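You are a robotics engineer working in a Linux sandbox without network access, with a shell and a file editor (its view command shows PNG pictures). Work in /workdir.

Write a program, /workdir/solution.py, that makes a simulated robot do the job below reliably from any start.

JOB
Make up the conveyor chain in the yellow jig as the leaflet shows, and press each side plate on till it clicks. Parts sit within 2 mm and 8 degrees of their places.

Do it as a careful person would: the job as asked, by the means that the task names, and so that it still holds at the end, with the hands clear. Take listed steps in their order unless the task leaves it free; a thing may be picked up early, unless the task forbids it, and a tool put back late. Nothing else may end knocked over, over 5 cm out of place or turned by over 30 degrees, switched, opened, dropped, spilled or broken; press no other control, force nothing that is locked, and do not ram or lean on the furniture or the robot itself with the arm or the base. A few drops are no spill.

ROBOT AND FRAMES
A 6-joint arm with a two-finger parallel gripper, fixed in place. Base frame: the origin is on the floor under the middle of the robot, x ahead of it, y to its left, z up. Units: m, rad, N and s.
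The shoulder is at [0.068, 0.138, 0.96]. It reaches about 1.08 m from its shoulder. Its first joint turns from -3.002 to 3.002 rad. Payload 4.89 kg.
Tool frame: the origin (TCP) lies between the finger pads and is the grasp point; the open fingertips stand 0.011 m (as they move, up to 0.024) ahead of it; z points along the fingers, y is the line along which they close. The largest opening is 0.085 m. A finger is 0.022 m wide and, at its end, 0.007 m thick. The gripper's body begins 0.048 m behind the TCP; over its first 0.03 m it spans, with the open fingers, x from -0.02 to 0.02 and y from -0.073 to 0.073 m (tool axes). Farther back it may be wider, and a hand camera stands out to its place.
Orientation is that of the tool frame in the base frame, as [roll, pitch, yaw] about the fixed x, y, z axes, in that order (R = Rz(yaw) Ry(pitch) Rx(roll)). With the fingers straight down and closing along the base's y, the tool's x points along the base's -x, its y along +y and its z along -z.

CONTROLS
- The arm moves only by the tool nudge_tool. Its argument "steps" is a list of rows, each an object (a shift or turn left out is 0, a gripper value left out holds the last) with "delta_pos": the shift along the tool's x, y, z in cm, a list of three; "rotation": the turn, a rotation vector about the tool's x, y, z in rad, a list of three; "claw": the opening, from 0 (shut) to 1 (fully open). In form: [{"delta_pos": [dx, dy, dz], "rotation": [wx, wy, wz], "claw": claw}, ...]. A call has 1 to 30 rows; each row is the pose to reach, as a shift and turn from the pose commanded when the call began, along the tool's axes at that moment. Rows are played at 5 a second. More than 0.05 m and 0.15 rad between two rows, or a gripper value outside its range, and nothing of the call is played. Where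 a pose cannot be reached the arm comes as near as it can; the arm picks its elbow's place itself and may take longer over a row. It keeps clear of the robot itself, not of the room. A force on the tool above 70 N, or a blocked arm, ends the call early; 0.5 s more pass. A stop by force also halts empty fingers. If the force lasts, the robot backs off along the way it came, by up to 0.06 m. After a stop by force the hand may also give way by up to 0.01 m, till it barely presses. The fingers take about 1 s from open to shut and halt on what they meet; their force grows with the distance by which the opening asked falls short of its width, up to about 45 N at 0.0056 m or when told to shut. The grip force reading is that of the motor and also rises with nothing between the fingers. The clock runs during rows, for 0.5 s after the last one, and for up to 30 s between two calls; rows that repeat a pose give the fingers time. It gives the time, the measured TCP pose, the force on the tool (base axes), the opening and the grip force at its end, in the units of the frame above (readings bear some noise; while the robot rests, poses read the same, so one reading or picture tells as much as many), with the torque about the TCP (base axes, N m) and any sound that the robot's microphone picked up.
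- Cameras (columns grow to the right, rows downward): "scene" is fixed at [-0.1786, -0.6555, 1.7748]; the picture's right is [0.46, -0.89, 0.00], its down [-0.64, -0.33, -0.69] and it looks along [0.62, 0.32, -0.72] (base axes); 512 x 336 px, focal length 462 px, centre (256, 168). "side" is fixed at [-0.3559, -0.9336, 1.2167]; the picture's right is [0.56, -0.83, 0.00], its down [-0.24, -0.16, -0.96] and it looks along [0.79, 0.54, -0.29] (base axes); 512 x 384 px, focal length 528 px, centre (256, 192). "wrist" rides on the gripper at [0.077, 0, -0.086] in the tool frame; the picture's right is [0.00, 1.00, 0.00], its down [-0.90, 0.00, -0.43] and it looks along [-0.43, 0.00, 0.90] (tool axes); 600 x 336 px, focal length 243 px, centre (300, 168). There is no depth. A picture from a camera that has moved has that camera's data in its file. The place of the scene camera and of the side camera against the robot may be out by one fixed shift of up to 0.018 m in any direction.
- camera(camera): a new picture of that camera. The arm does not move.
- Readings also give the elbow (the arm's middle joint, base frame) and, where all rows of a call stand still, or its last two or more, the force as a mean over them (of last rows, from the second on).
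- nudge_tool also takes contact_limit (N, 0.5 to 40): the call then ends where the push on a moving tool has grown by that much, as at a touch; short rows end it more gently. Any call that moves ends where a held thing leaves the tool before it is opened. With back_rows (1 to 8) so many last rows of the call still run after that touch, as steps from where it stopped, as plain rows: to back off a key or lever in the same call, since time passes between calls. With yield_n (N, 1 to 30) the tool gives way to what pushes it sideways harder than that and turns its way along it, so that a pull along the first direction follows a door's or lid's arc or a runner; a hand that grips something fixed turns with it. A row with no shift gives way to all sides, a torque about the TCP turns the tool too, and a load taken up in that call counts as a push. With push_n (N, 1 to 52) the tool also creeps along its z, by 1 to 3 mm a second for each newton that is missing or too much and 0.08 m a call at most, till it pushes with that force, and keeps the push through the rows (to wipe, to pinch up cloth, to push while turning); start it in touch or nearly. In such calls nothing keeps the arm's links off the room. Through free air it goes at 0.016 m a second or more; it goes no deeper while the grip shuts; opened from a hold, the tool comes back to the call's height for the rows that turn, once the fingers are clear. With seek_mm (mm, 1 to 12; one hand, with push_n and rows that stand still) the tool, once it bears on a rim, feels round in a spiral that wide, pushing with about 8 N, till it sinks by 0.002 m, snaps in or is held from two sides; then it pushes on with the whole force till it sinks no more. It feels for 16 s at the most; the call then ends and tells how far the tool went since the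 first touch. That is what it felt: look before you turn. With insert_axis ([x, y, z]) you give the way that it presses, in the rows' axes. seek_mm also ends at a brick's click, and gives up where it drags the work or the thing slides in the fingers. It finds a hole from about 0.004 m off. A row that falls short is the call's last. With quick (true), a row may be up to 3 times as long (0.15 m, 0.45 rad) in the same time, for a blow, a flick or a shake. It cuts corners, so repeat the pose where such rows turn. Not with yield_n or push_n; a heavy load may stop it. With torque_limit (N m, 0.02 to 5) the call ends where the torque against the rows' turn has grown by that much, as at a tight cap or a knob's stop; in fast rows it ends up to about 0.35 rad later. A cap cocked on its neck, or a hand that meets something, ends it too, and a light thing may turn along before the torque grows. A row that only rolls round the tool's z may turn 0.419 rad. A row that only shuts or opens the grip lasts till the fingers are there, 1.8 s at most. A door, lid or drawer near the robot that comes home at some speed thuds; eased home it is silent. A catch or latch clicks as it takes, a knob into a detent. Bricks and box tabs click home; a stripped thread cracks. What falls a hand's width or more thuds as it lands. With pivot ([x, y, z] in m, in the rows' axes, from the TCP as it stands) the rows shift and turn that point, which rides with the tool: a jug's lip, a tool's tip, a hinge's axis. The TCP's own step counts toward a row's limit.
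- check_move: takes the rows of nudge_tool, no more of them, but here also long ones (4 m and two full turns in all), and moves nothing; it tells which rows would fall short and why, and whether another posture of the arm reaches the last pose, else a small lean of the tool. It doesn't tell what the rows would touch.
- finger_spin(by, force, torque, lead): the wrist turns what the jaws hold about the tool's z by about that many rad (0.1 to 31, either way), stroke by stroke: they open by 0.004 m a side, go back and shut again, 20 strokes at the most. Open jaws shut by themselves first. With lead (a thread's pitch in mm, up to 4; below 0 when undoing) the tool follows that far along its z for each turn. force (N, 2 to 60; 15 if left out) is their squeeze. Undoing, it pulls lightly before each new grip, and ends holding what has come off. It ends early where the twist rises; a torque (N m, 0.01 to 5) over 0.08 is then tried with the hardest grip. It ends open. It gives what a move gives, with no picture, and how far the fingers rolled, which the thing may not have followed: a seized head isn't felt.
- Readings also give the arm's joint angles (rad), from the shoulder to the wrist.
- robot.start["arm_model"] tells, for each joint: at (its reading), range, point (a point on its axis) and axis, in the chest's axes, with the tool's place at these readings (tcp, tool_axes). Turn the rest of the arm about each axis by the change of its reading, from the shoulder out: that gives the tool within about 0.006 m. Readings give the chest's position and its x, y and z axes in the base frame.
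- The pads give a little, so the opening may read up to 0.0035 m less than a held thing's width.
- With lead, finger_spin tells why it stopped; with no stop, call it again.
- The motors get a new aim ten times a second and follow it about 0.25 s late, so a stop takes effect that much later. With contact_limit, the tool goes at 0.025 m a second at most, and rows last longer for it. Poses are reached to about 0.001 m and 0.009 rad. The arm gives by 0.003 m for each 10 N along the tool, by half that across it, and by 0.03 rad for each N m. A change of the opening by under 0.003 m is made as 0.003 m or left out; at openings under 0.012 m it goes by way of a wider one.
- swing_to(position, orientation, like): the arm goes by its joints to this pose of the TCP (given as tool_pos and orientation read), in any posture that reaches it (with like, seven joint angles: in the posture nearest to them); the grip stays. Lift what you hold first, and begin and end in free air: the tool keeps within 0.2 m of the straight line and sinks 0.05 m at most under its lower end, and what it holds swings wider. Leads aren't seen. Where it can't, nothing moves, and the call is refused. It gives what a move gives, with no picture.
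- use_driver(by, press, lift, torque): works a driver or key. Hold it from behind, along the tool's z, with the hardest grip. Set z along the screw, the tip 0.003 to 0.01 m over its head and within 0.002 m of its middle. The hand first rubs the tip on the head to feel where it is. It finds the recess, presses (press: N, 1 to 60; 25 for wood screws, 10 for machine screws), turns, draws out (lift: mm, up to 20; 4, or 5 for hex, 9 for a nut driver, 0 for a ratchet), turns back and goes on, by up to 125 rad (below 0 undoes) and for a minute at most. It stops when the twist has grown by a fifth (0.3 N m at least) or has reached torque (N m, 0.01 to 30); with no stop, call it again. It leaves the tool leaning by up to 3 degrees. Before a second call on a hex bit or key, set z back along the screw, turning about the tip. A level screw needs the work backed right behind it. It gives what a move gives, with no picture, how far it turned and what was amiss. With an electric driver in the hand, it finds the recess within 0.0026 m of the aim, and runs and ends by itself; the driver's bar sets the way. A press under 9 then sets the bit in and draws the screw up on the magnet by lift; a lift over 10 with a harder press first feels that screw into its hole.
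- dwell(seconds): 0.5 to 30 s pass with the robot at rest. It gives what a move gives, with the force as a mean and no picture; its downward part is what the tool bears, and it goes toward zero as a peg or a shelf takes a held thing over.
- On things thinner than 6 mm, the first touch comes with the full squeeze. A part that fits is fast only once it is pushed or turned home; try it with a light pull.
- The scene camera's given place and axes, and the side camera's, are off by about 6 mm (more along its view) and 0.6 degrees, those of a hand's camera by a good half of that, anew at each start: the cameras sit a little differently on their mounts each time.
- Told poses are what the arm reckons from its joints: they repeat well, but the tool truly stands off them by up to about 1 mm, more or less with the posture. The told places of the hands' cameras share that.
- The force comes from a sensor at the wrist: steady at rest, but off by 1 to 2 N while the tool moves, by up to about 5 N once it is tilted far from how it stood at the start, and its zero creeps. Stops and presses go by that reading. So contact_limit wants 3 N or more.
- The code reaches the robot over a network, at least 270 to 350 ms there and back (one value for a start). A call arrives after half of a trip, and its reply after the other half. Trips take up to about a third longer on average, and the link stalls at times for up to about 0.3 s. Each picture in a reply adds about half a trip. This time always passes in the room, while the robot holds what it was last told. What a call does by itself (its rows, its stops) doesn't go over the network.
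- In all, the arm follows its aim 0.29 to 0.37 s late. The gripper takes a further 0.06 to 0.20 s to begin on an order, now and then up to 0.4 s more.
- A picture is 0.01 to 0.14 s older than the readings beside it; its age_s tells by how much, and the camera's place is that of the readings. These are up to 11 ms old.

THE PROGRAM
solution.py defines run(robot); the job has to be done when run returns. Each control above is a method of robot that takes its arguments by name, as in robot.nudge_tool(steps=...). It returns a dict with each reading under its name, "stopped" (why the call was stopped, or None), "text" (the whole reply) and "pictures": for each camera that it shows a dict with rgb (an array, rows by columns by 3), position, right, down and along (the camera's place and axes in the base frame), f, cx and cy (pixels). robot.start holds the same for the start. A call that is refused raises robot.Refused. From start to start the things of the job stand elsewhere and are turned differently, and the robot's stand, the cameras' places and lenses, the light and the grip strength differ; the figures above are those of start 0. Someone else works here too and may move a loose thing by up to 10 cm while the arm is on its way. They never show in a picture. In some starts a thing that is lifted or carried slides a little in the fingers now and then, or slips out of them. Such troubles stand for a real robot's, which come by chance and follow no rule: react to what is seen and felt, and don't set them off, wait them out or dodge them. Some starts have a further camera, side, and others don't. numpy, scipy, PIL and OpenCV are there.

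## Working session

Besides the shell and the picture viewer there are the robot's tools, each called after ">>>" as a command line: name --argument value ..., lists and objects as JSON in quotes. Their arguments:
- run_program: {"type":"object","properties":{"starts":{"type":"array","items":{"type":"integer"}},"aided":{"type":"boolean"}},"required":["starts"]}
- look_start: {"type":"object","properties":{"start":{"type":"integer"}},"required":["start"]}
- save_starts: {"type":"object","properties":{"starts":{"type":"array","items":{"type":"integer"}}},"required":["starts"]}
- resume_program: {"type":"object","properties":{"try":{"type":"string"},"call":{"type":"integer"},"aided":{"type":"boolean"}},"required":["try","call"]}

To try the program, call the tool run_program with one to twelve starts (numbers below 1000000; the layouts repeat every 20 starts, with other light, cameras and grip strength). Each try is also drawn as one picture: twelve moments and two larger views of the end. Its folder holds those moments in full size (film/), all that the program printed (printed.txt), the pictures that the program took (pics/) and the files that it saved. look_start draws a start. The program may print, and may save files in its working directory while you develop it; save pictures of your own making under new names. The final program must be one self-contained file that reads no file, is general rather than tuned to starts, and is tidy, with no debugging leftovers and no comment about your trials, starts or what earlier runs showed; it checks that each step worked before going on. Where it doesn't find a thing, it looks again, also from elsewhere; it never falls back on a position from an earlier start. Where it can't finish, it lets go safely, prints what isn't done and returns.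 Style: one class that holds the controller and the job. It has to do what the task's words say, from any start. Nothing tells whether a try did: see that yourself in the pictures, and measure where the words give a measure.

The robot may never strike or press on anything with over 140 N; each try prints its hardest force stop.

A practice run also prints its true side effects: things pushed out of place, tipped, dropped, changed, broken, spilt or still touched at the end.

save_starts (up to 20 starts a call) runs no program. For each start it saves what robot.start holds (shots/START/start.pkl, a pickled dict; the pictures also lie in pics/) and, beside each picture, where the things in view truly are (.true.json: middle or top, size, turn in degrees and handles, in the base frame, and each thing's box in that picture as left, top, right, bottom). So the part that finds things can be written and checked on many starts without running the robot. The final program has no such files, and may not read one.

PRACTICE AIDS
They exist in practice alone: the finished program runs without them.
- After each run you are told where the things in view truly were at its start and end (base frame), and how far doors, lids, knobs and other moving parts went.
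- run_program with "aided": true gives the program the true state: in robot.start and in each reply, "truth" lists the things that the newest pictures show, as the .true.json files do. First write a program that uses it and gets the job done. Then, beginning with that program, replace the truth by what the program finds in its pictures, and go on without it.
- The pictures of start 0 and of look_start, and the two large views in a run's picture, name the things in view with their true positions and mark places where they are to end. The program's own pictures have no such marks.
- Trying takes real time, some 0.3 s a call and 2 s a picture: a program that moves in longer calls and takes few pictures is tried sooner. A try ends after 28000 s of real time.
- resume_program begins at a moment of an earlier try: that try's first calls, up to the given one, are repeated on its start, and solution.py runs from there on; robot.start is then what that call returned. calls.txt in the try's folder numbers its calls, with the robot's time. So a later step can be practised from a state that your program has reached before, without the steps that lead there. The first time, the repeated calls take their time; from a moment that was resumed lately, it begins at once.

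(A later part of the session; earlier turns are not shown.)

```bash
cd /workdir && sed -n 380,720p dev/main.py
```

```text
        score = 0
        for view, field, shifts in fields:
            points, tangents = part_outline(kind, (inv(pose) @ view.eye)[:3, 3])
            flat = cast(view, apply(pose, points), spot[2])
            along = (cast(view, apply(pose, points + tangents), spot[2]) - flat) @ (1, 1j)
            edge, face = np.zeros((2, 2 * size + 1, 2 * size + 1), np.complex64)
            edge[cells(flat)] = -along ** 2 / (abs(along) + 1e-6)
            face[cells(cast(view, apply(pose, face_points(kind)), spot[2]))] = 1
            match = cv2.matchTemplate(field, np.dstack([edge.real, edge.imag, face.real]), cv2.TM_CCORR)
            score = score + sample(match, shifts) - 0.2 * abs(edge).sum()
        return score.max(), frame(places.reshape(-1, 3)[score.argmax()] - spot) @ pose

    for kind, roll, pitch in rests:
        rest = frame(turn=(roll, pitch, 0)) @ frame(-max(solid[4] for solid in SOLIDS[kind]) / 2 * UP)
        tries = [best_place(kind, frame(spot, yaw * UP) @ rest) for yaw in np.arange(24) * np.pi / 24]
        yield kind, max(tries, key=lambda found: found[0])[1]


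def brightness(part, views):
    """How light a part's face is against its surroundings, in the view with the least glare."""
    return min(np.median(sample(view.rgb[..., 1], project(view, apply(part.pose, face_points(part.kind)))))
               / view.light for view in views)


def bare_share(part, view):
    """The share of a part's silhouette that shows bare ground."""
    inside = np.zeros_like(view.clear)
    paint(inside, view, shell(part.kind, part.pose, -0.7), 1)
    return np.average(view.ground, weights=inside * view.clear + 1e-9)


def readings(found, pose, views):
    """Fits of the kinds that could show the face of a part found at pose, less what speaks against them."""
    for kind in SOLIDS if tilt(pose) < 1 else [found]:
        guess = pose @ frame((FACE_HEIGHT[found] - FACE_HEIGHT[kind]) * UP)
        fit = fit_part(kind, guess, views, (5, 5, 5, 0.2, 0.2, 0.2))
        if kind == PLATE and tilt(fit.pose) > 0.8:  # seen on edge, it would suit any straight line
            fit.evidence -= 15
        if tilt(fit.pose) < 0.6 and (kind == ROLLER) != (brightness(fit, views) < DARK):
            fit.evidence -= 15
        fit.evidence -= 45 * np.mean([bare_share(fit, view) for view in views]) ** 2
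        yield fit


def identify(views, spot):
    """The part that lies near spot, upright, on its side or propped against something, or None."""
    fits = []
    for rests in RESTS:
        rests = sorted({(kind, a * roll, b * pitch) for kind, roll, pitch in rests for a in (1, -1) for b in (1, -1)})
        for found, pose in search(views, spot, rests):
            fits.extend(readings(found, pose, views))
        best = max(fits, key=lambda fit: fit.evidence)
        for shift in (-3, 0, 3):
            fits.extend(readings(best.kind, raised(best.pose, shift), views))
        best = max(fits, key=lambda fit: fit.evidence)
        if best.evidence > AMPLE_EVIDENCE:
            break
    if best.evidence < LEAST_EVIDENCE:
        return None
    if tilt(best.pose) < 0.1:
        level = frame(best.pose[:3, 3], heading(best.pose) * UP)
        return fit_part(best.kind, level, views, (3, 3, 3, FIXED, FIXED, 0.1), (3, 2, 1.5, 1.5))
    return best


# ---------------------------------------------------------------- the controller and the job

class ChainJob:
    """Builds the chain. A RuntimeError is a setback that is tried again, a LookupError ends the job."""

    def __init__(self, robot):
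        self.robot = robot
        self.state = robot.start
        self.shoulder = 1000 * np.add(robot.start["chest position"], robot.start["arm_model"]["point"][0])
        self.aim = self.tool()
        self.mounts = []
        self.lens_shift = np.eye(4)
        self.grey = self.bench_red = self.bench_level = None
        self.jig = None
        self.overview = []
        self.spots = []
        self.emptied = []
        self.tried = []
        self.held = None
        self.clicked = self.disturbed = False
        self.done = []

    # ---- the arm

    def tool(self):
        turn = Rotation.from_euler("xyz", self.state["orientation"]).as_rotvec()
        return frame(np.multiply(self.state["tool_pos"], 1000), turn)

    def opening(self):
        return 1000 * self.state["opening"]

    def posture(self, pose):
        """The arm's bearing, its stretch and the wrist's roll with the tool at this pose."""
        wrist = apply(pose, -HAND_LENGTH * UP) - self.shoulder
        bearing = np.arctan2(wrist[1], wrist[0]) - np.arcsin(min(1, WRIST_OFFSET / norm(wrist[:2])))
        side = np.array([-np.sin(bearing), np.cos(bearing), 0])
        back = np.cross(side, pose[:3, 2])
        stretch = norm(wrist + WRIST_LENGTH * back / norm(back) - WRIST_OFFSET * side)
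        return SimpleNamespace(bearing=bearing, side=side, stretch=stretch,
                               roll=np.arctan2(back @ pose[:3, 1], back @ pose[:3, 0]))

    def play(self, poses, opening=None, **options):
        """One call of nudge_tool. Tells whether the last pose was reached."""
        steps = [inv(self.aim) @ pose for pose in poses]
        rows = [{"delta_pos": (step[:3, 3] / 10).tolist(), "rotation": rotvec(step).tolist()} for step in steps]
        if opening is not None:
            rows[0]["claw"] = float(min(opening / OPEN, 1))
        self.state = self.robot.nudge_tool(steps=rows, **options)
        self.clicked |= any(sound in str(self.state.get("heard")) for sound in ("snap", "click"))
        stopped = self.state["stopped"] or ""
        lag = inv(poses[-1]) @ self.tool()
        turned = norm(rotvec(lag)) < 0.03
        arrived = turned and norm(lag[:3, 3]) < 2.5 and not stopped
        if arrived:  # aim follows the commanded pose, from which the next call's rows are reckoned
            self.aim = poses[-1]
        elif turned and "measured" not in stopped:
            self.aim = poses[-1] @ frame(lag[:3, 3])
        else:
            self.aim = self.tool()
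        if self.held and (self.opening() < max(self.held.width - 5, 1) or "left the tool" in stopped):
            kind = self.held.kind
            self.note_release()
            raise RuntimeError(f"the {kind} slipped out of the fingers")
        return arrived

    def path_to(self, goal, pace):
        """Poses on the straight way to goal, turning the way round that the wrist allows."""
        before, after = self.posture(self.aim), self.posture(goal)
        swing = wrap(after.bearing - before.bearing) + after.roll - before.roll
        swing += wrap(heading(goal) - heading(self.aim) - swing)
        lean = rotvec(inv(frame(turn=swing * UP) @ self.aim) @ goal)
        shift = (goal - self.aim)[:3, 3]
        count = int(max(norm(shift) / pace, (abs(swing) + norm(lean)) / 0.14)) + 1
        path = []
        for share in np.arange(1, count + 1) / count:
            path.append(frame(turn=share * swing * UP) @ self.aim @ frame(turn=share * lean))
            path[-1][:3, 3] = self.aim[:3, 3] + share * shift
        return path

    def move(self, goal, pace=35, opening=None, roughly=False):
        """Goes to goal through free air; roughly, as near as the arm comes will do."""
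        for _ in range(4):
            path = self.path_to(goal, pace)
            if self.play(path[:MAX_ROWS], opening) and len(path) <= MAX_ROWS:
                return
            if self.state["stopped"]:
                raise RuntimeError("the arm met something on its way")
        if not roughly:
            raise RuntimeError("the arm stopped short")

    def feel(self, goal, force, pace=3.5):
        """Goes slowly toward goal. Tells whether it met this force on the way."""
        pace = max(pace, norm((goal - self.aim)[:3, 3]) / (MAX_ROWS - 1))
        self.play(self.path_to(goal, pace), contact_limit=force)
        return bool(self.state["stopped"])

    def grip(self, opening):
        self.play([self.aim], opening)

    def within_reach(self, pose):
        """The pose, drawn in toward the robot if it would overstretch the arm."""
        arm = self.posture(pose)
        return frame(np.cross(UP, arm.side) * 1.2 * max(arm.stretch - MAX_STRETCH, 0)) @ pose

    def rise(self, height):
        """Goes up, if need be, till the tool is this high over the jig."""
        gap = self.jig[2, 3] + height - self.aim[2, 3]
        if gap > 3:
            self.move(self.within_reach(raised(self.aim, gap)), pace=15, roughly=True)

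    # ---- looking

    def look(self):
        view = make_view(self.robot.camera(camera="wrist")["pictures"]["wrist"])
        self.mounts.append(inv(self.tool()) @ view.told)
        mount = np.mean(self.mounts, axis=0)
        view.tool = view.told @ inv(frame(mount[:3, 3], rotvec(mount)))
        view.eye = view.told @ self.lens_shift
        view.clear = clear_of_hand(view, self.opening())
        if self.grey is not None:
            view.ground = bare_ground(view, self.grey)
        return view

    def look_at(self, place, height, facing):
        """A picture from over place, the hand leaning outward as far as the arm's reach asks."""
        pivot = frame(np.r_[place[:2], self.jig[2, 3]])
        side = self.posture(pivot @ DOWNWARD).side
        for lean in np.arange(0, 0.65, 0.05):
            pose = pivot @ frame(turn=-lean * side) @ frame(height * UP, facing * UP) @ DOWNWARD
            if self.posture(pose).stretch < MAX_STRETCH:
                break
        self.move(pose, opening=OPEN, roughly=True)
        return self.look()

    def locate_jig(self):
        """Measures the jig where it was last seen; failing that, looks about for it from high up."""
        bearing = self.posture(self.aim).bearing
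        lookouts = list(product((0, 0.5, -0.5), (-0.3, -0.5, 0)))
        while self.jig is None or not self.measure_jig():
            if not lookouts:
                raise LookupError("the jig is nowhere to be seen")
            swing, lean = lookouts.pop(0)
            self.move(frame(self.shoulder, (bearing + swing) * UP) @ frame((480, WRIST_OFFSET, 160), np.pi * UP)
                      @ DOWNWARD @ frame(turn=(0, lean, 0)), roughly=True)
            self.jig = spot_jig(self.look())

    def over_jig(self, x, y, z, turn=0.0, lean=0.0):
        return self.jig @ frame((x, y, z), (turn - np.pi / 2) * UP) @ DOWNWARD @ frame(turn=(0, lean, 0))

    def measure_jig(self):
        """Fits the jig's edges to views from all round, and at first the camera's mount. Tells whether they fit."""
        for height in (250, 170):
            self.rise(height)
            self.move(self.within_reach(self.over_jig(0, 0, height)), opening=OPEN, roughly=True)
            rough = spot_jig(self.look())
            if rough is None:
                return False
            if self.grey is not None:
                rough[2, 3] = self.bench_level + JIG_HEIGHT
            self.jig = rough
        views = []
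        for x, z, turn, lean in [(0, 85, 0, 0.4), (-60, 55, 1.57, 0), (60, 55, 1.57, 0), (76, 55, 0, 0),
                                 (0, 65, 0, -0.3), (-76, 55, 0, 0), (-60, 55, -1.57, 0), (60, 55, -1.57, 0)]:
            self.move(self.over_jig(x, 0, z, turn, lean))
            views.append(self.look())
            for kind, place in self.done:
                paint(views[-1].clear, views[-1], shell(kind, self.seat(kind, place), 4), 0)
        free = 1 if self.grey is None else FIXED
        slack = np.r_[free * np.repeat([5, 0.01], 3), 20, 20, 20 * free, 0.1]

        def moved(x):
            for view in views:
                view.eye = view.told @ self.lens_shift @ frame(x[:3], x[3:6])
            return self.jig @ frame(x[6:9], x[9] * UP)

        for span in (14, 10, 6, 4, 3, 2, 2):
            edges = [find_edges(view, view.rgb[..., 0] - view.rgb[..., 2], self.jig,
                                jig_outline((inv(self.jig) @ view.eye)[:3, 3]), span) for view in views]
            found = np.concatenate([e.strength > 8 for e in edges])
            step, left = robust_step(lambda x: edge_errors(edges, moved(x)), found, max(0.3, span / 6), slack)
            self.jig = moved(step)
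            self.lens_shift = self.lens_shift @ frame(step[:3], step[3:6])
        fits = np.mean(found & (abs(left) < 0.7)) > 0.5
        if self.grey is None and fits:
            places = (-2 * PITCH, 0, 2 * PITCH)
            self.grey = typical(views, "tint", apply(self.jig, lattice(places, (-3, 0, 3), [HOME[PIN]])))
            self.bench_red = typical(views, "red", apply(self.jig, lattice(places, (-90, -70, 70, 90), [-JIG_HEIGHT])))
            self.bench_level = self.jig[2, 3] - JIG_HEIGHT
        elif self.grey is None:
            self.lens_shift = np.eye(4)
        return fits

    def on_jig(self, points, margin=0):
        return (abs(apply(inv(self.jig), points)[..., :2]) < np.divide(JIG_TOP, 2) + margin).all(-1)

    def seat(self, kind, place):
        return self.jig @ frame((place * PITCH, 0, HOME[kind]))

    def berth(self, kind, place):
        """Where a part rests once it is laid in; a side plate stays proud of its seat till it is pressed."""
        return raised(self.seat(kind, place), PRESS_TRAVEL if kind == PLATE else 0)

    def add_spot(self, place, dark=None, kind=None):
        self.drop_spot(place)
        self.spots.append(SimpleNamespace(place=np.r_[place[:2], self.jig[2, 3] + 6], dark=dark, kind=kind))

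    def drop_spot(self, place):
        self.spots = [spot for spot in self.spots if norm((spot.place - place)[:2]) > 22]

    def survey(self, shift=(0, 0)):
        """Looks over the bench round the jig and lists the spots where loose parts seem to lie."""
        self.rise(SURVEY_HEIGHT)
        self.overview, self.spots = [], []
        stations = [(0, -150), (300, -150), (260, -45), (300, 60), (0, 60), (-300, 60), (-260, -45), (-300, -150)]
        for x, y in np.add([(0, -45)] + stations, shift):
            view = self.look_at(apply(self.jig, (x, y, 0)), SURVEY_HEIGHT, heading(self.jig) - np.pi / 2)
            view.bench = bench_top(view, self.bench_red)
            view.ground *= view.bench
            self.overview.append(view)
        sightings = [(norm(place - view.eye[:3, 3]), place, dark)
                     for view in self.overview for place, dark in spot_parts(view, self.jig[2, 3] + 4)]
        for _, place, dark in sorted(sightings, key=lambda sighting: -sighting[0]):
            x, y, _ = abs(apply(inv(self.jig), place))
            if x > JIG_TOP[0] / 2 or y > 20:
                self.add_spot(place, dark)

    def look_closely(self, place):
        """Views of a place from two sides."""
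        self.rise(LOOK_HEIGHT)
        facing = self.posture(frame(place) @ DOWNWARD).bearing + np.pi
        aside = np.copysign(0.75, self.posture(self.aim).roll)
        return [self.look_at(place, LOOK_HEIGHT, facing + turn) for turn in (aside, -aside)]

    def inspect(self, spot):
        """The loose part at this spot, or None. One that shows far off the middle gets a second look."""
        self.drop_spot(spot.place)
        middle = spot.place.copy()
        for _ in range(2):
            views = self.look_closely(middle)
            for view, (kind, place) in product(views, self.done):
                ignore_edges(view, kind, self.seat(kind, place))
            part = identify(views, middle)
            if part is None:
                return None
            if norm((part.pose[:3, 3] - middle)[:2]) < 22:
                break
            middle[:2] = part.pose[:2, 3]
        part.views = views
        self.add_spot(part.pose[:3, 3], kind=part.kind)
        return part

    def tried_near(self, place):
        return [grasp for grasp in self.tried if norm((grasp.pose[:3, 3] - place)[:2]) < 40]

    def find_part(self, kind):
        """A loose part of this kind, or any that is found astray on the jig on the way.

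        Tries the likeliest spots, and surveys anew when they run out or a part has gone from its spot.
        """
        def doubt(spot):
            emptied = any(norm((spot.place - place)[:2]) < 15 for place in self.emptied)
            return (len(self.tried_near(spot.place)) // 3, spot.kind is None, spot.dark != (kind == ROLLER),
                    emptied, norm(spot.place - self.aim[:3, 3]))

        stuck = len(self.tried) % 5 == 4
        for count, shift in enumerate([(-20, 0) if stuck else None, (0, 0), (40, 40), (-40, -50), (0, 20)]):
            if shift:
                self.survey(shift)
            if count > 1:  # a part that lies on the chain makes no island of its own
                for place in range(-3, 4, 2):
                    self.add_spot(self.seat(kind, place)[:3, 3])
            while candidates := [spot for spot in self.spots if spot.kind in (None, kind)]:
                spot = min(candidates, key=doubt)
                if not shift and not spot.kind and spot.dark != (kind == ROLLER):
                    break
                part = self.inspect(spot)
```

```bash
cd /workdir && sed -n 720,1100p dev/main.py; cat dev/harness.py
```

```text
                part = self.inspect(spot)
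                if part and (part.kind == kind or self.on_jig(part.pose[:3, 3])):
                    return part
                if spot.kind and not part:
                    break
        raise LookupError(f"no loose {kind} is to be seen")

    # ---- handling

    def possible_grasps(self, part):
        """The ways to take a part from above that the arm reaches."""
        underside = np.vstack(shell(part.kind, part.pose))[:, 2].min()
        grips = GRIPS[part.kind]
        for grip, flip, lean, aside in product(grips, (0, np.pi), np.radians(range(-30, 91, 10)), (0, -7, 7)):
            pinch = part.pose @ frame(grip.height * UP, grip.turn) @ frame(turn=flip * UP)
            if grip.turn != BY_FACES or pinch[2, 2] > 0:
                pinch = pinch @ DOWNWARD
            pinch = pinch @ frame(turn=(0, lean, 0)) @ frame((aside, 0, 0))
            slant = np.pi - tilt(pinch)
            if slant > 0.75 or (grip.snug and (lean or aside)):
                continue
            room = pinch[2, 3] - FINGER_HALF_WIDTH * abs(pinch[2, 0]) - underside + max(1.5, grip.depth - grip.height)
            bite = min(grip.depth, room / np.cos(slant))
            pose = pinch @ frame((bite - tip_reach(grip.width)) * UP)
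            approach = pose @ frame(-55 * UP)
            arms = [self.posture(pose), self.posture(approach)]
            if (all(arm.stretch < MAX_STRETCH and abs(arm.roll) < MAX_ROLL for arm in arms)
                    and apply(pose, HAND_BODY)[:, 2].min() > self.jig[2, 3] + 30):
                yield SimpleNamespace(grip=grip, pose=pose, approach=approach, lean=lean, aside=aside, slant=slant,
                                      bite=bite, roll=arms[0].roll, direct=grip == grips[0] and not (lean or aside))

    def plan_grasp(self, part):
        """The plainest grasp with the least in its way, unlike those tried there before."""
        def cost(grasp):
            grip = grasp.grip
            beside = np.outer((-1, 1), grip.width / 2 + np.array([3, 8, 13])).ravel()
            fingers = apply(grasp.pose, lattice((-11, 0, 11), beside, tip_reach(grip.width) - np.arange(0, 25, 6)))
            in_jig = self.on_jig(fingers, 2) & (fingers[:, 2] < self.jig[2, 3] - 5)
            blocked = (12 * (obstructed(fingers, part.views) + in_jig.mean())
                       + 3 * obstructed(apply(grasp.pose, HAND_BODY), self.overview))
            awkward = ((not grasp.direct) + 3 * (grip.turn == BY_FACES) + abs(grasp.lean) + grasp.slant
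                       + 0.05 * abs(grasp.aside) + 0.2 * grasp.roll ** 2)
            shallow = 0.2 * (grip.depth - grasp.bite) + (grasp.bite < 0)
            tried = sum(0.7 * (other.grip == grip) + (norm(other.pose - grasp.pose) < 5)
                        for other in self.tried_near(part.pose[:3, 3]))
            return blocked + awkward + shallow + tried + 0.3 * GRIPS[part.kind].index(grip)

        for view in part.views:
            paint(view.ground, view, shell(part.kind, part.pose, 2), 1)
        best = min(self.possible_grasps(part), key=cost, default=None)
        if best is None:
            raise RuntimeError(f"the {part.kind} lies out of reach")
        return best

    def pick(self, part):
        """Grips a part, once a last look shows that it is still there."""
        grasp = self.plan_grasp(part)
        width = grasp.grip.width
        self.move(grasp.approach, opening=width + 13)
        check = fit_part(part.kind, part.pose, [self.look()], (1, 1, 1, FIXED, FIXED, 0.02), (4, 3, 2, 1.5))
        self.tried.append(grasp)
        if check.quality < 0.6 * part.quality:
            raise RuntimeError(f"the {part.kind} is no longer where it was seen")
        self.disturbed |= self.on_jig(part.pose[:3, 3])
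        if self.feel(grasp.pose, 5):
            if (inv(self.aim) @ grasp.pose)[2, 3] > max(grasp.bite, 0) + 3:
                self.move(grasp.approach, pace=15)
                raise RuntimeError(f"something is in the fingers' way at the {part.kind}")
            self.move(raised(self.aim, 1.5))
        self.grip(0)
        if abs(self.opening() - width) > min(4, width / 2):
            self.grip(max(width, self.opening()) + 13)
            raise RuntimeError(f"the fingers missed the {part.kind}")
        in_hand = inv(self.tool()) @ part.pose
        in_hand[1, 3] -= apply(in_hand, grasp.grip.height * UP)[1]
        self.held = SimpleNamespace(kind=part.kind, pose=in_hand, width=width, lean=grasp.lean,
                                    square=grasp.direct and tilt(part.pose) < 0.1)
        if self.held.square:
            self.tried.clear()
        self.drop_spot(part.pose[:3, 3])
        self.emptied.append(part.pose[:3, 3])

    def hovering(self, pose, height):
        """The tool's pose over this one at which the held part's lowest point is this high over the jig."""
        lowest = np.vstack(shell(self.held.kind, pose @ self.held.pose))[:, 2].min()
        return self.within_reach(raised(pose, self.jig[2, 3] + height - lowest))

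    def convey(self, pose):
        """Lifts the held part and takes it over pose, no higher than need be in case it slips."""
        past_pins = self.held.kind == PIN or self.on_jig(np.linspace(self.aim[:3, 3], pose[:3, 3]), 35).any()
        height = OVER_PINS if past_pins else OVER_PARTS
        lifted = self.hovering(self.aim, height)
        if lifted[2, 3] > self.aim[2, 3] + 2:
            self.move(lifted, pace=15)
        self.move(self.hovering(pose, height), pace=25)

    def note_release(self):
        self.add_spot((self.aim @ self.held.pose)[:3, 3], kind=self.held.kind)
        self.held = None

    def release(self):
        width = self.held.width
        self.note_release()
        self.grip(width + 10)
        self.move(raised(self.aim, 45), pace=10)

    def set_down(self):
        """Stands the held part on bare bench before the jig, tipping it upright if it lay on its side."""
        def clutter(place):
            crowd = sum(norm((spot.place - place)[:2]) < 80 for spot in self.spots)
            patch = place + lattice(range(-60, 61, 10), range(-60, 61, 10), [15])
            return crowd + obstructed(patch, self.overview)

        place = min(apply(self.jig, lattice((0, -50, 50, -100, 100), (-110, -150), [-JIG_HEIGHT])), key=clutter)
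        bearing = self.posture(frame(place) @ DOWNWARD).bearing
        slanted = DOWNWARD @ frame(turn=(0, min(self.held.lean, 1.0), 0))
        poses = []
        for turn in (np.pi / 2, -np.pi / 2) if self.held.lean else [np.pi]:
            pose = frame(turn=(bearing + turn) * UP) @ slanted
            points = np.vstack(shell(self.held.kind, pose @ self.held.pose))
            poses.append(frame(place - np.r_[points[:, :2].mean(0), points[:, 2].min()]) @ pose)
        pose = min(poses, key=lambda pose: norm(apply(pose, -100 * UP) - self.jig[:3, 3]))
        try:
            self.convey(pose)
            self.feel(raised(pose, -4), 4)
            self.release()
        except RuntimeError as setback:
            if self.held:
                raise
            print(f"Setback: {setback}.")

    def remeasure_held(self):
        """Finds how the held part sits in the fingers now. Tells whether the picture shows it."""
        view = self.look()
        kind, expected = self.held.kind, view.tool @ self.held.pose
        fit = fit_part(kind, expected, [view], (3, 3, FIXED, FIXED, FIXED, 0.1))
        slid = max((fit_part(kind, view.tool @ frame(slide) @ self.held.pose, [view], (1, 1, 3, 0.05, 0.05, 0.1))
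                    for slide in [(0, 0, 0), (0, 0, 4), (0, 0, 8), (-4, 0, 0), (4, 0, 0), (-8, 0, 0), (8, 0, 0)]),
                   key=lambda other: other.quality)
        if slid.quality > fit.quality + 0.1 or norm((fit.pose - expected)[:3, 3]) > 1.3:
            fit = slid  # one picture tells depth poorly, so depth is only revised for a part that has moved
        if fit.quality > 0.45:
            self.held.pose = inv(view.tool) @ fit.pose
        return fit.quality > 0.45

    def carry(self, goal):
        """Brings the held part abreast of goal along the jig's side, where it cannot fall on the chain."""
        x, y, _ = apply(inv(self.jig), self.aim[:3, 3])
        for along in (np.clip(x, -200, 200), apply(inv(self.jig), goal[:3, 3])[0]):
            station = apply(self.jig, (along, np.copysign(CARRY_LANE, y), 0))
            self.convey(frame(station, rotvec(goal)) @ inv(self.held.pose))

    def insert(self, goal, seek):
        """Lowers the held part to goal, feeling for the way in if it catches. Tells whether it got there."""
        self.move(self.hovering(goal @ inv(self.held.pose), OVER_PINS), pace=20)
        if not self.remeasure_held():
            return False

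        def offset():
            return (self.tool() @ self.held.pose - goal)[:3, 3]

        if self.feel(self.hovering(goal @ inv(self.held.pose), ENTRY[self.held.kind] + 4), 8):
            return False
        for _ in range(2):
            if norm(offset()[:2]) > 0.5:
                self.move(frame(offset() * (-1, -1, 0)) @ self.aim)
        self.feel(raised(self.aim, -offset()[2] - 2), 8, pace=2.5)
        if offset()[2] > ENGAGED[self.held.kind]:
            down = -self.aim[2, :3]
            self.play([self.aim] * 3, push_n=12, seek_mm=seek, insert_axis=down.tolist())
        return offset()[2] <= ENGAGED[self.held.kind]

    def sits(self, kind, goal):
        """Whether the hand's camera shows a part of this kind at goal."""
        fit = fit_part(kind, goal, self.look_closely(goal[:3, 3]), (2, 2, 2, 0.02, 0.02, 0.05), (4, 3, 2, 1.5, 1.5))
        off = (fit.pose - goal)[:3, 3]
        return fit.quality > LEAST_QUALITY[kind] and norm(off[:2]) < 2 and off[2] < 2

    def press(self, place):
        """Presses a side plate with the shut fingers, harder and harder, till it clicks."""
        top = raised(self.seat(PLATE, place), FACE_HEIGHT[PLATE] + tip_reach(0))
        home = min((top @ DOWNWARD, top @ frame(turn=np.pi * UP) @ DOWNWARD),
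                   key=lambda pose: abs(self.posture(pose).roll))
        self.move(raised(home, 20), opening=0)
        self.grip(0)
        self.feel(raised(home, -3), 5)
        for force in (15, 30, 50):
            self.play([self.aim] * 5, push_n=force)
            if self.clicked:
                break
        self.move(raised(home, 45), pace=10)
        if not self.clicked:
            raise LookupError("a side plate did not click")

    # ---- the job

    def pending(self):
        return [step for step in STEPS if step not in self.done]

    def lay(self, kind, place):
        """Takes a part and lays it in its place, unless it is held askew and has to be set down first."""
        self.pick(self.find_part(kind))
        if self.held.square and not self.disturbed:
            berth = self.berth(kind, place)
            goal = min((berth, berth @ frame(turn=np.pi * UP)),
                       key=lambda pose: abs(self.posture(pose @ inv(self.held.pose)).roll))
            self.carry(goal)
            self.add_spot(goal[:3, 3])
            if not any(self.insert(goal, seek) for seek in (2, 4)):
                raise RuntimeError(f"the {kind} did not go in")
            self.release()

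    def confirm(self, kind, place):
        """Counts a step as done if its part is seen in place and, being a side plate, is pressed till it clicks."""
        if not self.sits(kind, self.berth(kind, place)):
            return False
        if kind == PLATE:
            self.press(place)
        self.clicked = False
        self.drop_spot(self.seat(kind, place)[:3, 3])
        self.done.append((kind, place))
        return True

    def review(self):
        """Strikes off the links that a mishap has shifted. One that lies under another part is held by it."""
        for kind, place in sorted(self.done, key=STEPS.index, reverse=True):
            covered = any(HOME[over] > HOME[kind] and abs(other - place) <= 1 for over, other in self.done)
            if kind != PLATE and not covered and not self.sits(kind, self.seat(kind, place)):
                self.done.remove((kind, place))
                self.add_spot(self.seat(kind, place)[:3, 3])
        self.disturbed = False

    def advance(self):
        """Does the next thing: frees the hand, sees to whatever lies unchecked on the jig, or lays a part."""
        if self.held:
            self.set_down()
        unchecked = [spot for spot in self.spots if self.on_jig(spot.place)]
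        if not unchecked:
            if self.disturbed:
                self.review()
            else:
                self.lay(*self.pending()[0])
        elif not self.confirm(*self.pending()[0]):
            if not self.disturbed:
                self.locate_jig()
            self.disturbed = True
            if stray := self.inspect(unchecked[0]):
                self.pick(stray)

    def build(self):
        most, patience = 0, PATIENCE
        while self.pending():
            try:
                self.advance()
            except (RuntimeError, self.robot.Refused) as setback:
                print(f"Setback: {setback}.")
            patience = PATIENCE if len(self.done) > most else patience - 1
            most = max(most, len(self.done))
            if not patience:
                raise LookupError(f"a {self.pending()[0][0]} could not be laid in its place")

    def withdraw(self):
        """Sets down what is held and takes the hand clear."""
        try:
            if self.held:
                self.set_down()
            if self.jig is not None:
                self.rise(SURVEY_HEIGHT)
        except (RuntimeError, self.robot.Refused) as trouble:
            print(f"Could not withdraw: {trouble}.")

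    def run(self):
        try:
            self.locate_jig()
            self.build()
            print("The chain is made up and all side plates clicked.")
        except (LookupError, RuntimeError, self.robot.Refused) as trouble:
            left = ", ".join(f"{kind} at pitch {place}" for kind, place in self.pending())
            print(f"Stopped, as {trouble}. Not done: {left}.")
        self.withdraw()


def run(robot):
    ChainJob(robot).run()

# ======== development harness ========
import pickle,time,traceback
LOG=open('dbg.txt','w'); np.set_printoptions(precision=2,suppress=True,linewidth=220)
def log(*a): _print(*[f'{x:.2f}' if isinstance(x,(float,np.floating)) else x for x in a],file=LOG,flush=True)
def six(T): return np.r_[T[:3,3],np.degrees(rotvec(T))]
DATA=[]; _fit=fit_part; LAST=[None]
def fit_part(*a,**k):
    LAST[0]=_fit(*a,**k); return LAST[0]
JQ=[0]; _rs=robust_step
def robust_step(e,w,*a):
    r=_rs(e,w,*a); JQ[0]=np.mean(w*(abs(r[1])<.7)); return r
MID={PIN:15.5,ROLLER:9.5,PLATE:1.5}
class Spy:
    def __init__(s,r): s.r=r; s.start=r.start; s.Refused=r.Refused; s.truth=r.start.get('truth') or []
    def nudge_tool(s,**k):
        o=s.r.nudge_tool(**k)
        ex=[l[:110] for l in o['text'].split('\n')[10:] if not l.startswith(('stops so','chest','joint','elbow','mean force'))]
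        if o['stopped'] or o.get('heard') or 'push_n' in k: log('      call',o['time_s'],{a:b for a,b in k.items() if a!='steps'},str(o['stopped'])[11:75],o.get('heard'),o['contact_force'],ex if 'seek_mm' in k else '')
        return o
    def camera(s,**k):
        o=s.r.camera(**k); s.truth=o.get('truth') or []; s.pic=o['pictures'][k['camera']]; return o
class Dev(ChainJob):
    def look(s):
        v=super().look(); tag=[f.name for f in traceback.extract_stack()[:-1] if f.name not in('look_at','<listcomp>','look_closely')][-1]
        DATA.append(dict(tag=tag,pic=s.robot.pic,eye=v.eye,tool=v.tool,opening=s.opening(),truth=s.robot.truth,jig=s.jig,grey=s.grey,bc=s.bench_red,done=list(s.done),held=s.held and dict(vars(s.held)),t=s.state['time_s'])); return v
    def err(s,kind,P):
        c=apply(P,MID[kind]*UP); T=[t for t in s.robot.truth if t['name'] in SOLIDS]
        if not T: return ''
        t=min(T,key=lambda t:norm(np.array(t['centre'])*1000-c)+5*(t['name']!=kind))
        return f"TRUE {t['name'][:3]} d={(np.array(t['centre'])*1000-c)@P[:3,:3]} yaw{(t['yaw']-np.degrees(heading(P))+90)%180-90:.1f} tilt{t['tilt']}"
    def measure_jig(s):
        log('rough',six(s.jig)); r=super().measure_jig(); log(r,'jig',six(s.jig),'lens',six(s.lens_shift),s.grey,s.bench_red,JQ[0],[(t['centre'],t['yaw']) for t in s.robot.truth if t['name']=='chain jig']); return r
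    def survey(s,*a):
        super().survey(*a); log('survey',len(s.spots),[(*[int(x) for x in apply(inv(s.jig),p.place)[:2]],'d' if p.dark else '') for p in s.spots])
    def inspect(s,spot):
        t=time.time(); p=super().inspect(spot); DATA[-1]['spot']=spot.place
        log('  inspect',len(DATA)-1,apply(inv(s.jig),spot.place)[:2].round(),*((p.kind,six(inv(s.jig)@p.pose).round(1),'q',p.quality,'ev',p.evidence,'br',brightness(p,p.views),s.err(p.kind,p.pose)) if p else ('NONE',))); return p
    def plan_grasp(s,p):
        g=super().plan_grasp(p); log('  grasp','w',g.grip.width,'aside',g.aside,'lean',np.degrees(g.lean),'bite',g.bite,'roll',s.posture(g.pose).roll,'stretch',s.posture(g.pose).stretch); return g
    def pick(s,p):
        try: super().pick(p)
        finally: log('  pick check',LAST[0].quality,six(inv(p.pose)@LAST[0].pose)[[0,1,5]],'open',s.opening())
    def remeasure_held(s):
        h=s.held.pose; r=super().remeasure_held(); log('  held',len(DATA)-1,r,six(inv(h)@s.held.pose),'open',s.opening(),s.err(s.held.kind,DATA[-1]['tool']@s.held.pose)); return r
    def insert(s,g,*a):
        r=super().insert(g,*a); log('  insert',r,(inv(g)@s.tool()@s.held.pose)[:3,3],s.state['contact_force']); return r
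    def sits(s,k,g):
        r=super().sits(k,g); log('  sits',len(DATA)-1,r,LAST[0].quality,six(inv(g)@LAST[0].pose),s.err(k,g)); return r
    def play(s,poses,*a,**k):
        r=super().play(poses,*a,**k)
        if not r and not k and not s.state['stopped'] and s.opening()>3: log('      short',s.state['time_s'],six(inv(poses[-1])@s.tool()),s.state['text'].split('\n')[10:-3])
        return r
    def set_down(s):
        log('  SETDOWN'); super().set_down()
    def confirm(s,k,p):
        r=super().confirm(k,p)
        if r: log('DONE',k,p,s.state['time_s'])
        return r
    def review(s):
        n=len(s.done); super().review(); log('  REVIEW struck',n-len(s.done))
    tested=()
    def carry(s,g):
        step=s.pending()[0]; rng=np.random.default_rng(int(s.state['time_s']*10))
        if step in s.tested or rng.random()>=DROP: s.tested+=(step,); return super().carry(g)
        s.tested+=(step,); u=rng.choice([0,0,1,2,2]) if WHERE is None else WHERE
        if u==0: P=raised(s.aim,-rng.uniform(0,25)); P[:2,3]+=rng.uniform(-8,8,2)
        else:
            super().carry(g); P=s.aim.copy()
            if u==2: P[:2,3]+=rng.uniform(.4,1)*(g-P@s.held.pose)[:2,3]
        if rng.random()<TOPPLE and u:
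            c=P@s.held.pose; P=raised(c@frame((0,0,10),(rng.choice([-.5,.5]),0,0))@inv(c)@P,0)
        s.move(P,pace=25); log('  DROP',u); w=s.held.width; s.note_release(); s.grip(w+10); raise RuntimeError('test drop')
_print=print
def print(x):
    log('  SETBACK' if 'Setback' in x else 'END',x)
    if 'test drop' not in x: _print(x.replace('Setback: the ','')[:60])
DROP=TOPPLE=0; WHERE=None
def run(robot):
    try: Dev(Spy(robot)).run()
    except Exception as e: log(traceback.format_exc()); _print('CRASH',repr(e))
    finally: pickle.dump(DATA,open('data.pkl','wb'))
```

```bash
cd /workdir && cat dev/dd.py dev/rep.py dev/ed.py dev/t2.py; ls runs | tail -12; head -c 7000 runs/022_start57/dbg.txt
```

```text
import sys,pickle,glob; sys.path.insert(0,'/workdir/dev')
from main import *
np.set_printoptions(precision=2,suppress=True,linewidth=220)
def six(T): return np.r_[T[:3,3],np.degrees(rotvec(T))]
def load(r): return pickle.load(open(glob.glob(f'/workdir/runs/{r}/data.pkl')[0],'rb'))
def mk(d):
    v=make_view(d['pic']); v.eye=d['eye']; v.tool=d['tool']; v.clear=clear_of_hand(v,d['opening'])
    if d['grey'] is not None: v.ground=bare_ground(v,d['grey'])
    return v
def bgr(v): return np.uint8(v.rgb[...,::-1]).copy()
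def sheet(ims,cols,sc=1,out='/workdir/dev/a.png'):
    ims=list(ims)
    while len(ims)%cols: ims.append(ims[0]*0)
    cv2.imwrite(out,cv2.resize(np.vstack([np.hstack(ims[i:i+cols]) for i in range(0,len(ims),cols)]),None,fx=sc,fy=sc,interpolation=cv2.INTER_AREA if sc<1 else cv2.INTER_CUBIC))
def surv(d):
    v=mk(d); v.bench=bench_top(v,d.get('bc',-.14)); v.ground*=v.bench; im=bgr(v); cv2.drawContours(im,cv2.findContours(np.uint8(v.ground),cv2.RETR_LIST,1)[0],-1,(255,0,255),1)
    for p,k in spot_parts(v,d['jig'][2,3]+4): cv2.circle(im,tuple(np.int32(project(v,p))),8,(0,0,255),2)
    return im
def zoom(d,parts=(),at=None,w=200,h=150,sc=3,text=''):
    v=mk(d); c=np.int32(project(v,at)) if at is not None else np.array([300,168]); o=np.clip(c-(w//2,h//2),0,(600-w,336-h))
    im=cv2.resize(bgr(v)[o[1]:o[1]+h,o[0]:o[0]+w],None,fx=sc,fy=sc,interpolation=cv2.INTER_CUBIC)
    for (k,P),col in zip(parts,[(0,0,255),(255,255,0),(0,255,0)]):
        for u in project(v,apply(P,part_outline(k,(inv(P)@v.eye)[:3,3])[0])): cv2.circle(im,tuple(np.int32((u-o+.5)*sc)),1,col,-1)
    cv2.putText(im,text,(5,20),0,.6,(255,0,255),2); return im
# rep.py RUNPREFIX : short report per run
import sys,glob,re,numpy as np
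for d in sorted(glob.glob(f'/workdir/runs/{sys.argv[1]}*'),key=lambda d:(d.split('_start')[0],int(d.split('start')[-1]))):
    L=[re.sub(' +',' ',l.strip()) for l in open(d+'/dbg.txt')]; T='\n'.join(L)
    f=lambda p:[float(x) for x in re.findall(p,T)] or [np.nan]
    print(d.split('/')[-1],'jigq',min(f(r'jig .*\] \S+ \S+ (\S+) \[')),'spots',f(r'survey (\d+)')[0],'ev',min(f(r' ev (\S+)')),'chk',min(f(r'pick check (\S+)')),'sit',min(f(r'sits \d+ True (\S+)')),max(f(r'sits \d+ False (\S+)')),'snap',[int(x) for x in f(r"push_n': (\d+)\} snap") if x==x])
    s=''
    for l in L:
        w=l.split()
        if not w: continue
        if w[0]=='DONE': s+=' | '
        elif w[0]=='DROP': s+='DROP'+w[1]+' '
        elif w[0]=='survey': s+='S '
        elif w[0]=='SETDOWN': s+='dn '
        elif w[0]=='REVIEW': s+='R'+w[2]+' '
        elif w[0]=='inspect':
            m=re.search(r'\] (\w+) .*TRUE (\w+) d=\[(.*?)\].*tilt(\d+)',l)
            if 'NONE' in l: s+='0 '
            elif m and (m[1][:3]!=m[2] or max(abs(float(x)) for x in m[3].split())>3): s+=f'WRONG#{w[1]} '
            elif m and 3<int(m[4])<177: s+=f't{m[4]} '
        elif w[0]=='SETBACK' and 'test drop' not in l: s+='!'+next((k for k in('slipped','longer','way','missed','go in','short','reach') if k in l),l)+' '
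        elif 'seek_mm' in l: s+='seek '
        elif w[0]=='held' and (m:=re.search(r'\[(.*?)\]',l)) and (max(abs(float(x)) for x in m[1].split())>2.5 or w[2]=='False'): s+=f'held#{w[1]}{w[2][0]} '
        elif w[0]=='END' or 'Error' in l: s+=l[:70]
    print('    ',re.sub(' +',' ',s))
def edit(*pairs,f='/workdir/dev/main.py'):
    s=open(f).read()
    for a,b in zip(pairs[::2],pairs[1::2]):
        if isinstance(a,tuple):
            i=s.index(a[0]); j=s.index(a[1],i+1); s=s[:i]+b+s[j:]
        else:
            assert s.count(a)==1,(s.count(a),a); s=s.replace(a,b)
    open(f,'w').write(s)
# identify on all saved inspections
from dd import *
import time,sys,multiprocessing as mp
cv2.setNumThreads(1)
MID={PIN:15.5,ROLLER:9.5,PLATE:1.5}
def one(r):
    D=load(r); out=[]; n=0; T0=time.time(); ev=[]
    for i,d in enumerate(D):
        if 'spot' not in d: continue
        V=[mk(D[i-1]),mk(d)]; [ignore_edges(v,k,d['jig']@frame((p*PITCH,0,HOME[k]))) for k,p in d['done'] for v in V]
        p=identify(V,d['spot']); n+=1
        T=[t for t in d['truth']+D[i-1]['truth'] if t['name'] in SOLIDS] or [dict(name='?',centre=[0,0,0],tilt=0)]
        if not p:
            t=min(T,key=lambda t:norm((np.array(t['centre'])*1000-d['spot'])[:2])) if T else None
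            out.append(f"  {i} NONE near {t and (t['name'],apply(inv(d['jig']),np.array(t['centre'])*1000).round(),round(norm((np.array(t['centre'])*1000-d['spot'])[:2])),t['tilt'])}"); continue
        c=apply(p.pose,MID[p.kind]*UP); t=min(T,key=lambda t:norm(np.array(t['centre'])*1000-c)); e=np.array(t['centre'])*1000-c; ev.append(p.evidence)
        if abs(np.degrees(tilt(p.pose))-t['tilt'])>5 or t['name']!=p.kind or norm(e)>2.2 or p.evidence<27 or t['tilt']>20: out.append(f"  {i} {p.kind} true {t['name']} e={e} ev={p.evidence:.0f} tilt {np.degrees(tilt(p.pose)):.0f}/{t['tilt']}")
    return f'{r} n={n} {(time.time()-T0)/n:.1f}s minev {min(ev):.0f}\n'+'\n'.join(out)
if __name__=='__main__':
    for s in mp.Pool(2).imap(one,sys.argv[1:]): print(s.rstrip())
017_start53
018_start50
020_start50
021_start48
022_start50
022_start51
022_start54
022_start55
022_start56
022_start57
022_start58
022_start59
rough [468.9  440.41 750.68   0.     0.   -45.39]
True jig [472.91 445.55 758.06   0.     0.   -44.9 ] lens [ 0.18  2.05 -3.79 -0.02  0.17 -0.46] 0.06 -0.19 0.94 [([0.474, 0.445, 0.757], -45.0)]
survey 10 [(-438, -63, 'd'), (216, -187, 'd'), (-265, 64, ''), (-365, 34, 'd'), (260, 58, ''), (357, 16, 'd'), (259, -27, ''), (-284, -105, ''), (-275, -20, ''), (259, -112, '')]
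  inspect 23 [-284. -105.] pin link [-283.1 -105.7    2.    -0.     0.   173.9] q 0.77 ev 58.60 br 1.44 TRUE pin d=[ 0.23 -0.55 -0.6 ] yaw-0.0 tilt0
  grasp w 44 aside 0 lean 0.00 bite 8 roll -0.42 stretch 477.16
  pick check 0.73 [ 0.1  -0.02  0.17] open 44.10
      call 92.00 {} row 4: the held thing left the tool; the commanded pose is now t None [-1.2, -0.3, 0.6] 
  SETBACK Setback: the pin link slipped out of the fingers.
  sits 26 False 0.26 [-0.42 -0.65  1.08  0.69 -0.03  0.15] TRUE pin d=[-54.34 -96.96 -24.56] yaw-31.1 tilt103
rough [472.91 445.55 758.06   0.     0.   -44.9 ]
True jig [472.95 445.57 758.06   0.     0.   -44.92] lens [ 0.18  2.05 -3.79 -0.02  0.17 -0.46] 0.06 -0.19 0.92 [([0.474, 0.445, 0.757], -45.0)]
  inspect 38 [-77.  -1.] pin link [-76.7  -1.1   2.7   0.5 173.5  35.6] q 0.71 ev 30.49 br 0.85 TRUE pin d=[ 52.93 -93.76 -42.26] yaw-30.2 tilt103
  pick check 0.71 [ 0.01  0.13 -0.08] open 85.10
  SETBACK Setback: the pin link lies out of reach.
  sits 40 False 0.26 [ 0.02 -1.01  2.03  0.76  0.1   0.04] TRUE pin d=[-54.31 -97.06 -24.56] yaw-31.1 tilt103
  inspect 42 [-77.  -1.] pin link [ -75.3   -1.2    3.6    1.2 -172.6  -32.4] q 0.69 ev 27.97 br 0.85 TRUE pin d=[ 56.53 -95.09 -31.38] yaw-32.7 tilt103
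  pick check 0.69 [-0.  0. -0.] open 85.10
  SETBACK Setback: the pin link lies out of reach.
  sits 44 False 0.25 [-0.44 -0.75  1.4   0.66 -0.39  0.03] TRUE pin d=[-54.31 -97.06 -24.56] yaw-31.1 tilt103
  inspect 46 [-75.  -1.] pin link [-77.   -1.3   3.7   0.4 172.7  35.4] q 0.72 ev 30.73 br 0.84 TRUE pin d=[ 52.66 -93.76 -42.13] yaw-30.1 tilt103
  pick check 0.69 [ 0.01  0.06 -0.06] open 85.10
  SETBACK Setback: the pin link lies out of reach.
  sits 48 False 0.27 [-0.62 -0.71  0.94  0.43 -0.87 -0.06] TRUE pin d=[-54.31 -97.06 -24.56] yaw-31.1 tilt103
  inspect 50 [-77.  -1.] pin link [-77.1  -1.3   3.8   0.5 172.9  35.8] q 0.70 ev 29.64 br 0.85 TRUE pin d=[ 52.51 -93.84 -42.14] yaw-30.1 tilt103
  pick check 0.67 [ 0.04  0.07 -0.03] open 85.10
  SETBACK Setback: the pin link lies out of reach.
  sits 52 False 0.26 [ 0.09 -0.94  2.02  0.69  0.35  0.56] TRUE pin d=[-54.31 -97.06 -24.56] yaw-31.1 tilt103
  inspect 54 [-77.  -1.] pin link [ -75.1   -1.2    3.     1.3 -172.9  -32.1] q 0.70 ev 29.93 br 0.85 TRUE pin d=[ 56.89 -94.82 -31.62] yaw-32.7 tilt103
  pick check 0.70 [-0.02  0.01  0.03] open 85.10
  SETBACK Setback: the pin link lies out of reach.
  sits 56 False 0.26 [-0.66 -0.91  1.2   0.2  -0.4  -0.07] TRUE pin d=[-54.31 -97.06 -24.56] yaw-31.1 tilt103
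  inspect 58 [-75.  -1.] pin link [-76.8  -1.2   3.    0.5 174.   36.4] q 0.72 ev 30.74 br 0.83 TRUE pin d=[ 52.99 -93.72 -42.26] yaw-30.3 tilt103
  pick check 0.68 [ 0.01  0.1  -0.07] open 85.10
  SETBACK Setback: the pin link lies out of reach.
  sits 60 False 0.25 [-0.68 -0.48  0.79  0.44  0.37  0.24] TRUE pin d=[-54.31 -97.06 -24.56] yaw-31.1 tilt103
  inspect 62 [-77.  -1.] pin link [-77.   -1.4   3.4   0.4 172.2  36.7] q 0.70 ev 29.30 br 0.84 TRUE pin d=[ 52.61 -93.17 -43.98] yaw-30.0 tilt103
  pick check 0.64 [ 0.06  0.07 -0.02] open 85.10
  SETBACK Setback: the pin link lies out of reach.
  sits 64 False 0.27 [-0.12 -1.1   2.35  0.77  0.19  0.35] TRUE pin d=[-54.31 -97.06 -24.56] yaw-31.1 tilt103
  inspect 66 [-77.  -1.] pin link [ -75.1   -1.1    3.2    1.2 -172.9  -31.9] q 0.70 ev 29.45 br 0.86 TRUE pin d=[ 56.72 -95.07 -31.26] yaw-32.6 tilt103
  pick check 0.70 [-0.02  0.   -0.  ] open 85.10
  SETBACK Setback: the pin link lies out of reach.
  sits 68 False 0.27 [-0.46 -0.88  1.72  0.74 -0.22 -0.17] TRUE pin d=[-54.31 -97.06 -24.56] yaw-31.1 tilt103
  inspect 70 [-75.  -1.] pin link [-76.9  -1.1   2.9   0.3 172.9  36.2] q 0.71 ev 30.58 br 0.83 TRUE pin d=[ 52.9  -93.41 -43.39] yaw-30.2 tilt103
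  pick check 0.68 [ 0.03  0.12 -0.01] open 85.10
  SETBACK Setback: the pin link lies out of reach.
  sits 72 False 0.27 [-0.84 -0.89  1.41  0.65 -0.45 -0.12] TRUE pin d=[-54.31 -97.06 -24.56] yaw-31.1 tilt103
  inspect 74 [-77.  -1.] pin link [-77.1  -1.2   3.2   0.4 173.3  36.3] q 0.70 ev 29.74 br 0.85 TRUE pin d=[ 52.72 -93.58 -42.64] yaw-30.3 tilt103
  pick check 0.68 [ 0.03  0.08 -0.16] open 85.10
  SETBACK Setback: the pin link lies out of reach.
  sits 76 False 0.27 [-0.11 -1.04  1.96  0.57  0.19  0.5 ] TRUE pin d=[-54.31 -97.06 -24.56] yaw-31.1 tilt103
  inspect 78 [-77.  -1.] pin link [-77.   -1.3   3.7   0.4 172.6  35.7] q 0.72 ev 31.04 br 0.86 TRUE pin d=[ 52.7  -93.68 -42.49] yaw-30.0 tilt103
  pick check 0.68 [ 0.04  0.06 -0.05] open 85.10
  SETBACK Setback: the pin link lies out of reach.
  sits 80 False 0.25 [-0.57 -0.79  1.17  0.36 -0.37 -0.07] TRUE pin d=[-54.31 -97.06 -24.56] yaw-31.1 tilt103
  inspect 82 [-77.  -1.] pin link [-77.   -1.3   3.6   0.6 172.5  35.9] q 0.72 ev 30.56 br 0.83 TRUE pin d=[ 52.41 -93.72 -42.73] yaw-29.9 tilt103
  pick check 0.70 [ 0.06  0.05 -0.02] open 85.10
  SETBACK Setback: the pin link lies out of reach.
  sits 84 False 0.26 [ 0.07 -1.17  2.08  0.37 -0.06  0.09] TRUE pin d=[-54.31 -97.06 -24.56] yaw-31.1 tilt103
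  inspect 86 [-77.  -1.] pin link [-77.   -1.1   2.7   0.5 173.5  36.3] q 0.71 ev 30.33 br 0.84 TRUE pin d=[ 52.59 -93.63 -43.01] yaw-30.2 tilt103
  pick check 0.68 [ 0.03  0.11 -0.1 ] open 85.10
  SETBACK Setback: the pin link lies out of reach.
  sits 88 False 0.27 [-0.53 -0.92  1.22  0.52 -0.37 -0.2 ] TRUE pin d=[-54.31 -97.06 -24.56] yaw-31.1 tilt103
  inspect 90 [-77.  -1.] pin link [ -75.2   -1.     2.7    1.1 -171.7  -35.8] q 0.70 ev 29.68 br 0.84 TRUE pin d=[ 56.76 -94.2  -35.76] yaw-32.7 tilt103
  pick check 0.68 [-0.06  0.13  0.16] open 85.10
  SETBACK Setback: the pin link lies out of reach.
  sits 92 False 0.26 [-0.3  -0.89  2.02  0.64 -0.21  0.82] TRUE pin d=[-54.31 -97.06 -24.56] yaw-31.1 tilt103
  inspect 94 [-75.  -1.] pin link [-77.1  -1.5   3.9   0.9 172.5  32.2] q 0.69 ev 27.54 br 0.84 TRUE pin d=[ 52.09 -94.62 -39.23] yaw-29.7 tilt103
  pick check 0.69 [ 0. -0. -0.] open 85.10
  SETBACK Setback: the pin link lies out of reach.
  sits 96 False 0.28 [-0.55 -0.74  0.95  0.42  0.33 -0.06] TRUE pin d=[-54.31 -97.06 -24.56] yaw-31.1 tilt103
  inspect 98 [-77.  -2.] pin link [-77.1  -1.1   3.1   0.7 172.2  36.2] q 0.71 ev 29.63 br 0.85 TRUE pin d=[ 52.15 -93.61 -44.  ] yaw-29.8 tilt103
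  pick check 0.68 [ 0.03  0.07 -0.06] open 85.10
  SETBACK Setback: the pin link lies out of reach.
  sits 100 False 0.27 [-0.58 -0.78  1.42  0.69 -0.21 -0.06] TRUE pin d=[-54.31 -97.06 -24.56] yaw-31.1 tilt103
  inspect 102 [-77.  -1.] pin link [-77.   -1.3   3.8   0.5 172.5  35.8] q 0.71 ev 29.84 br 0.85 TRUE pin d=[ 52.6  -93.72 -42.53] yaw-30.0 tilt103
  pick check 0.68
```

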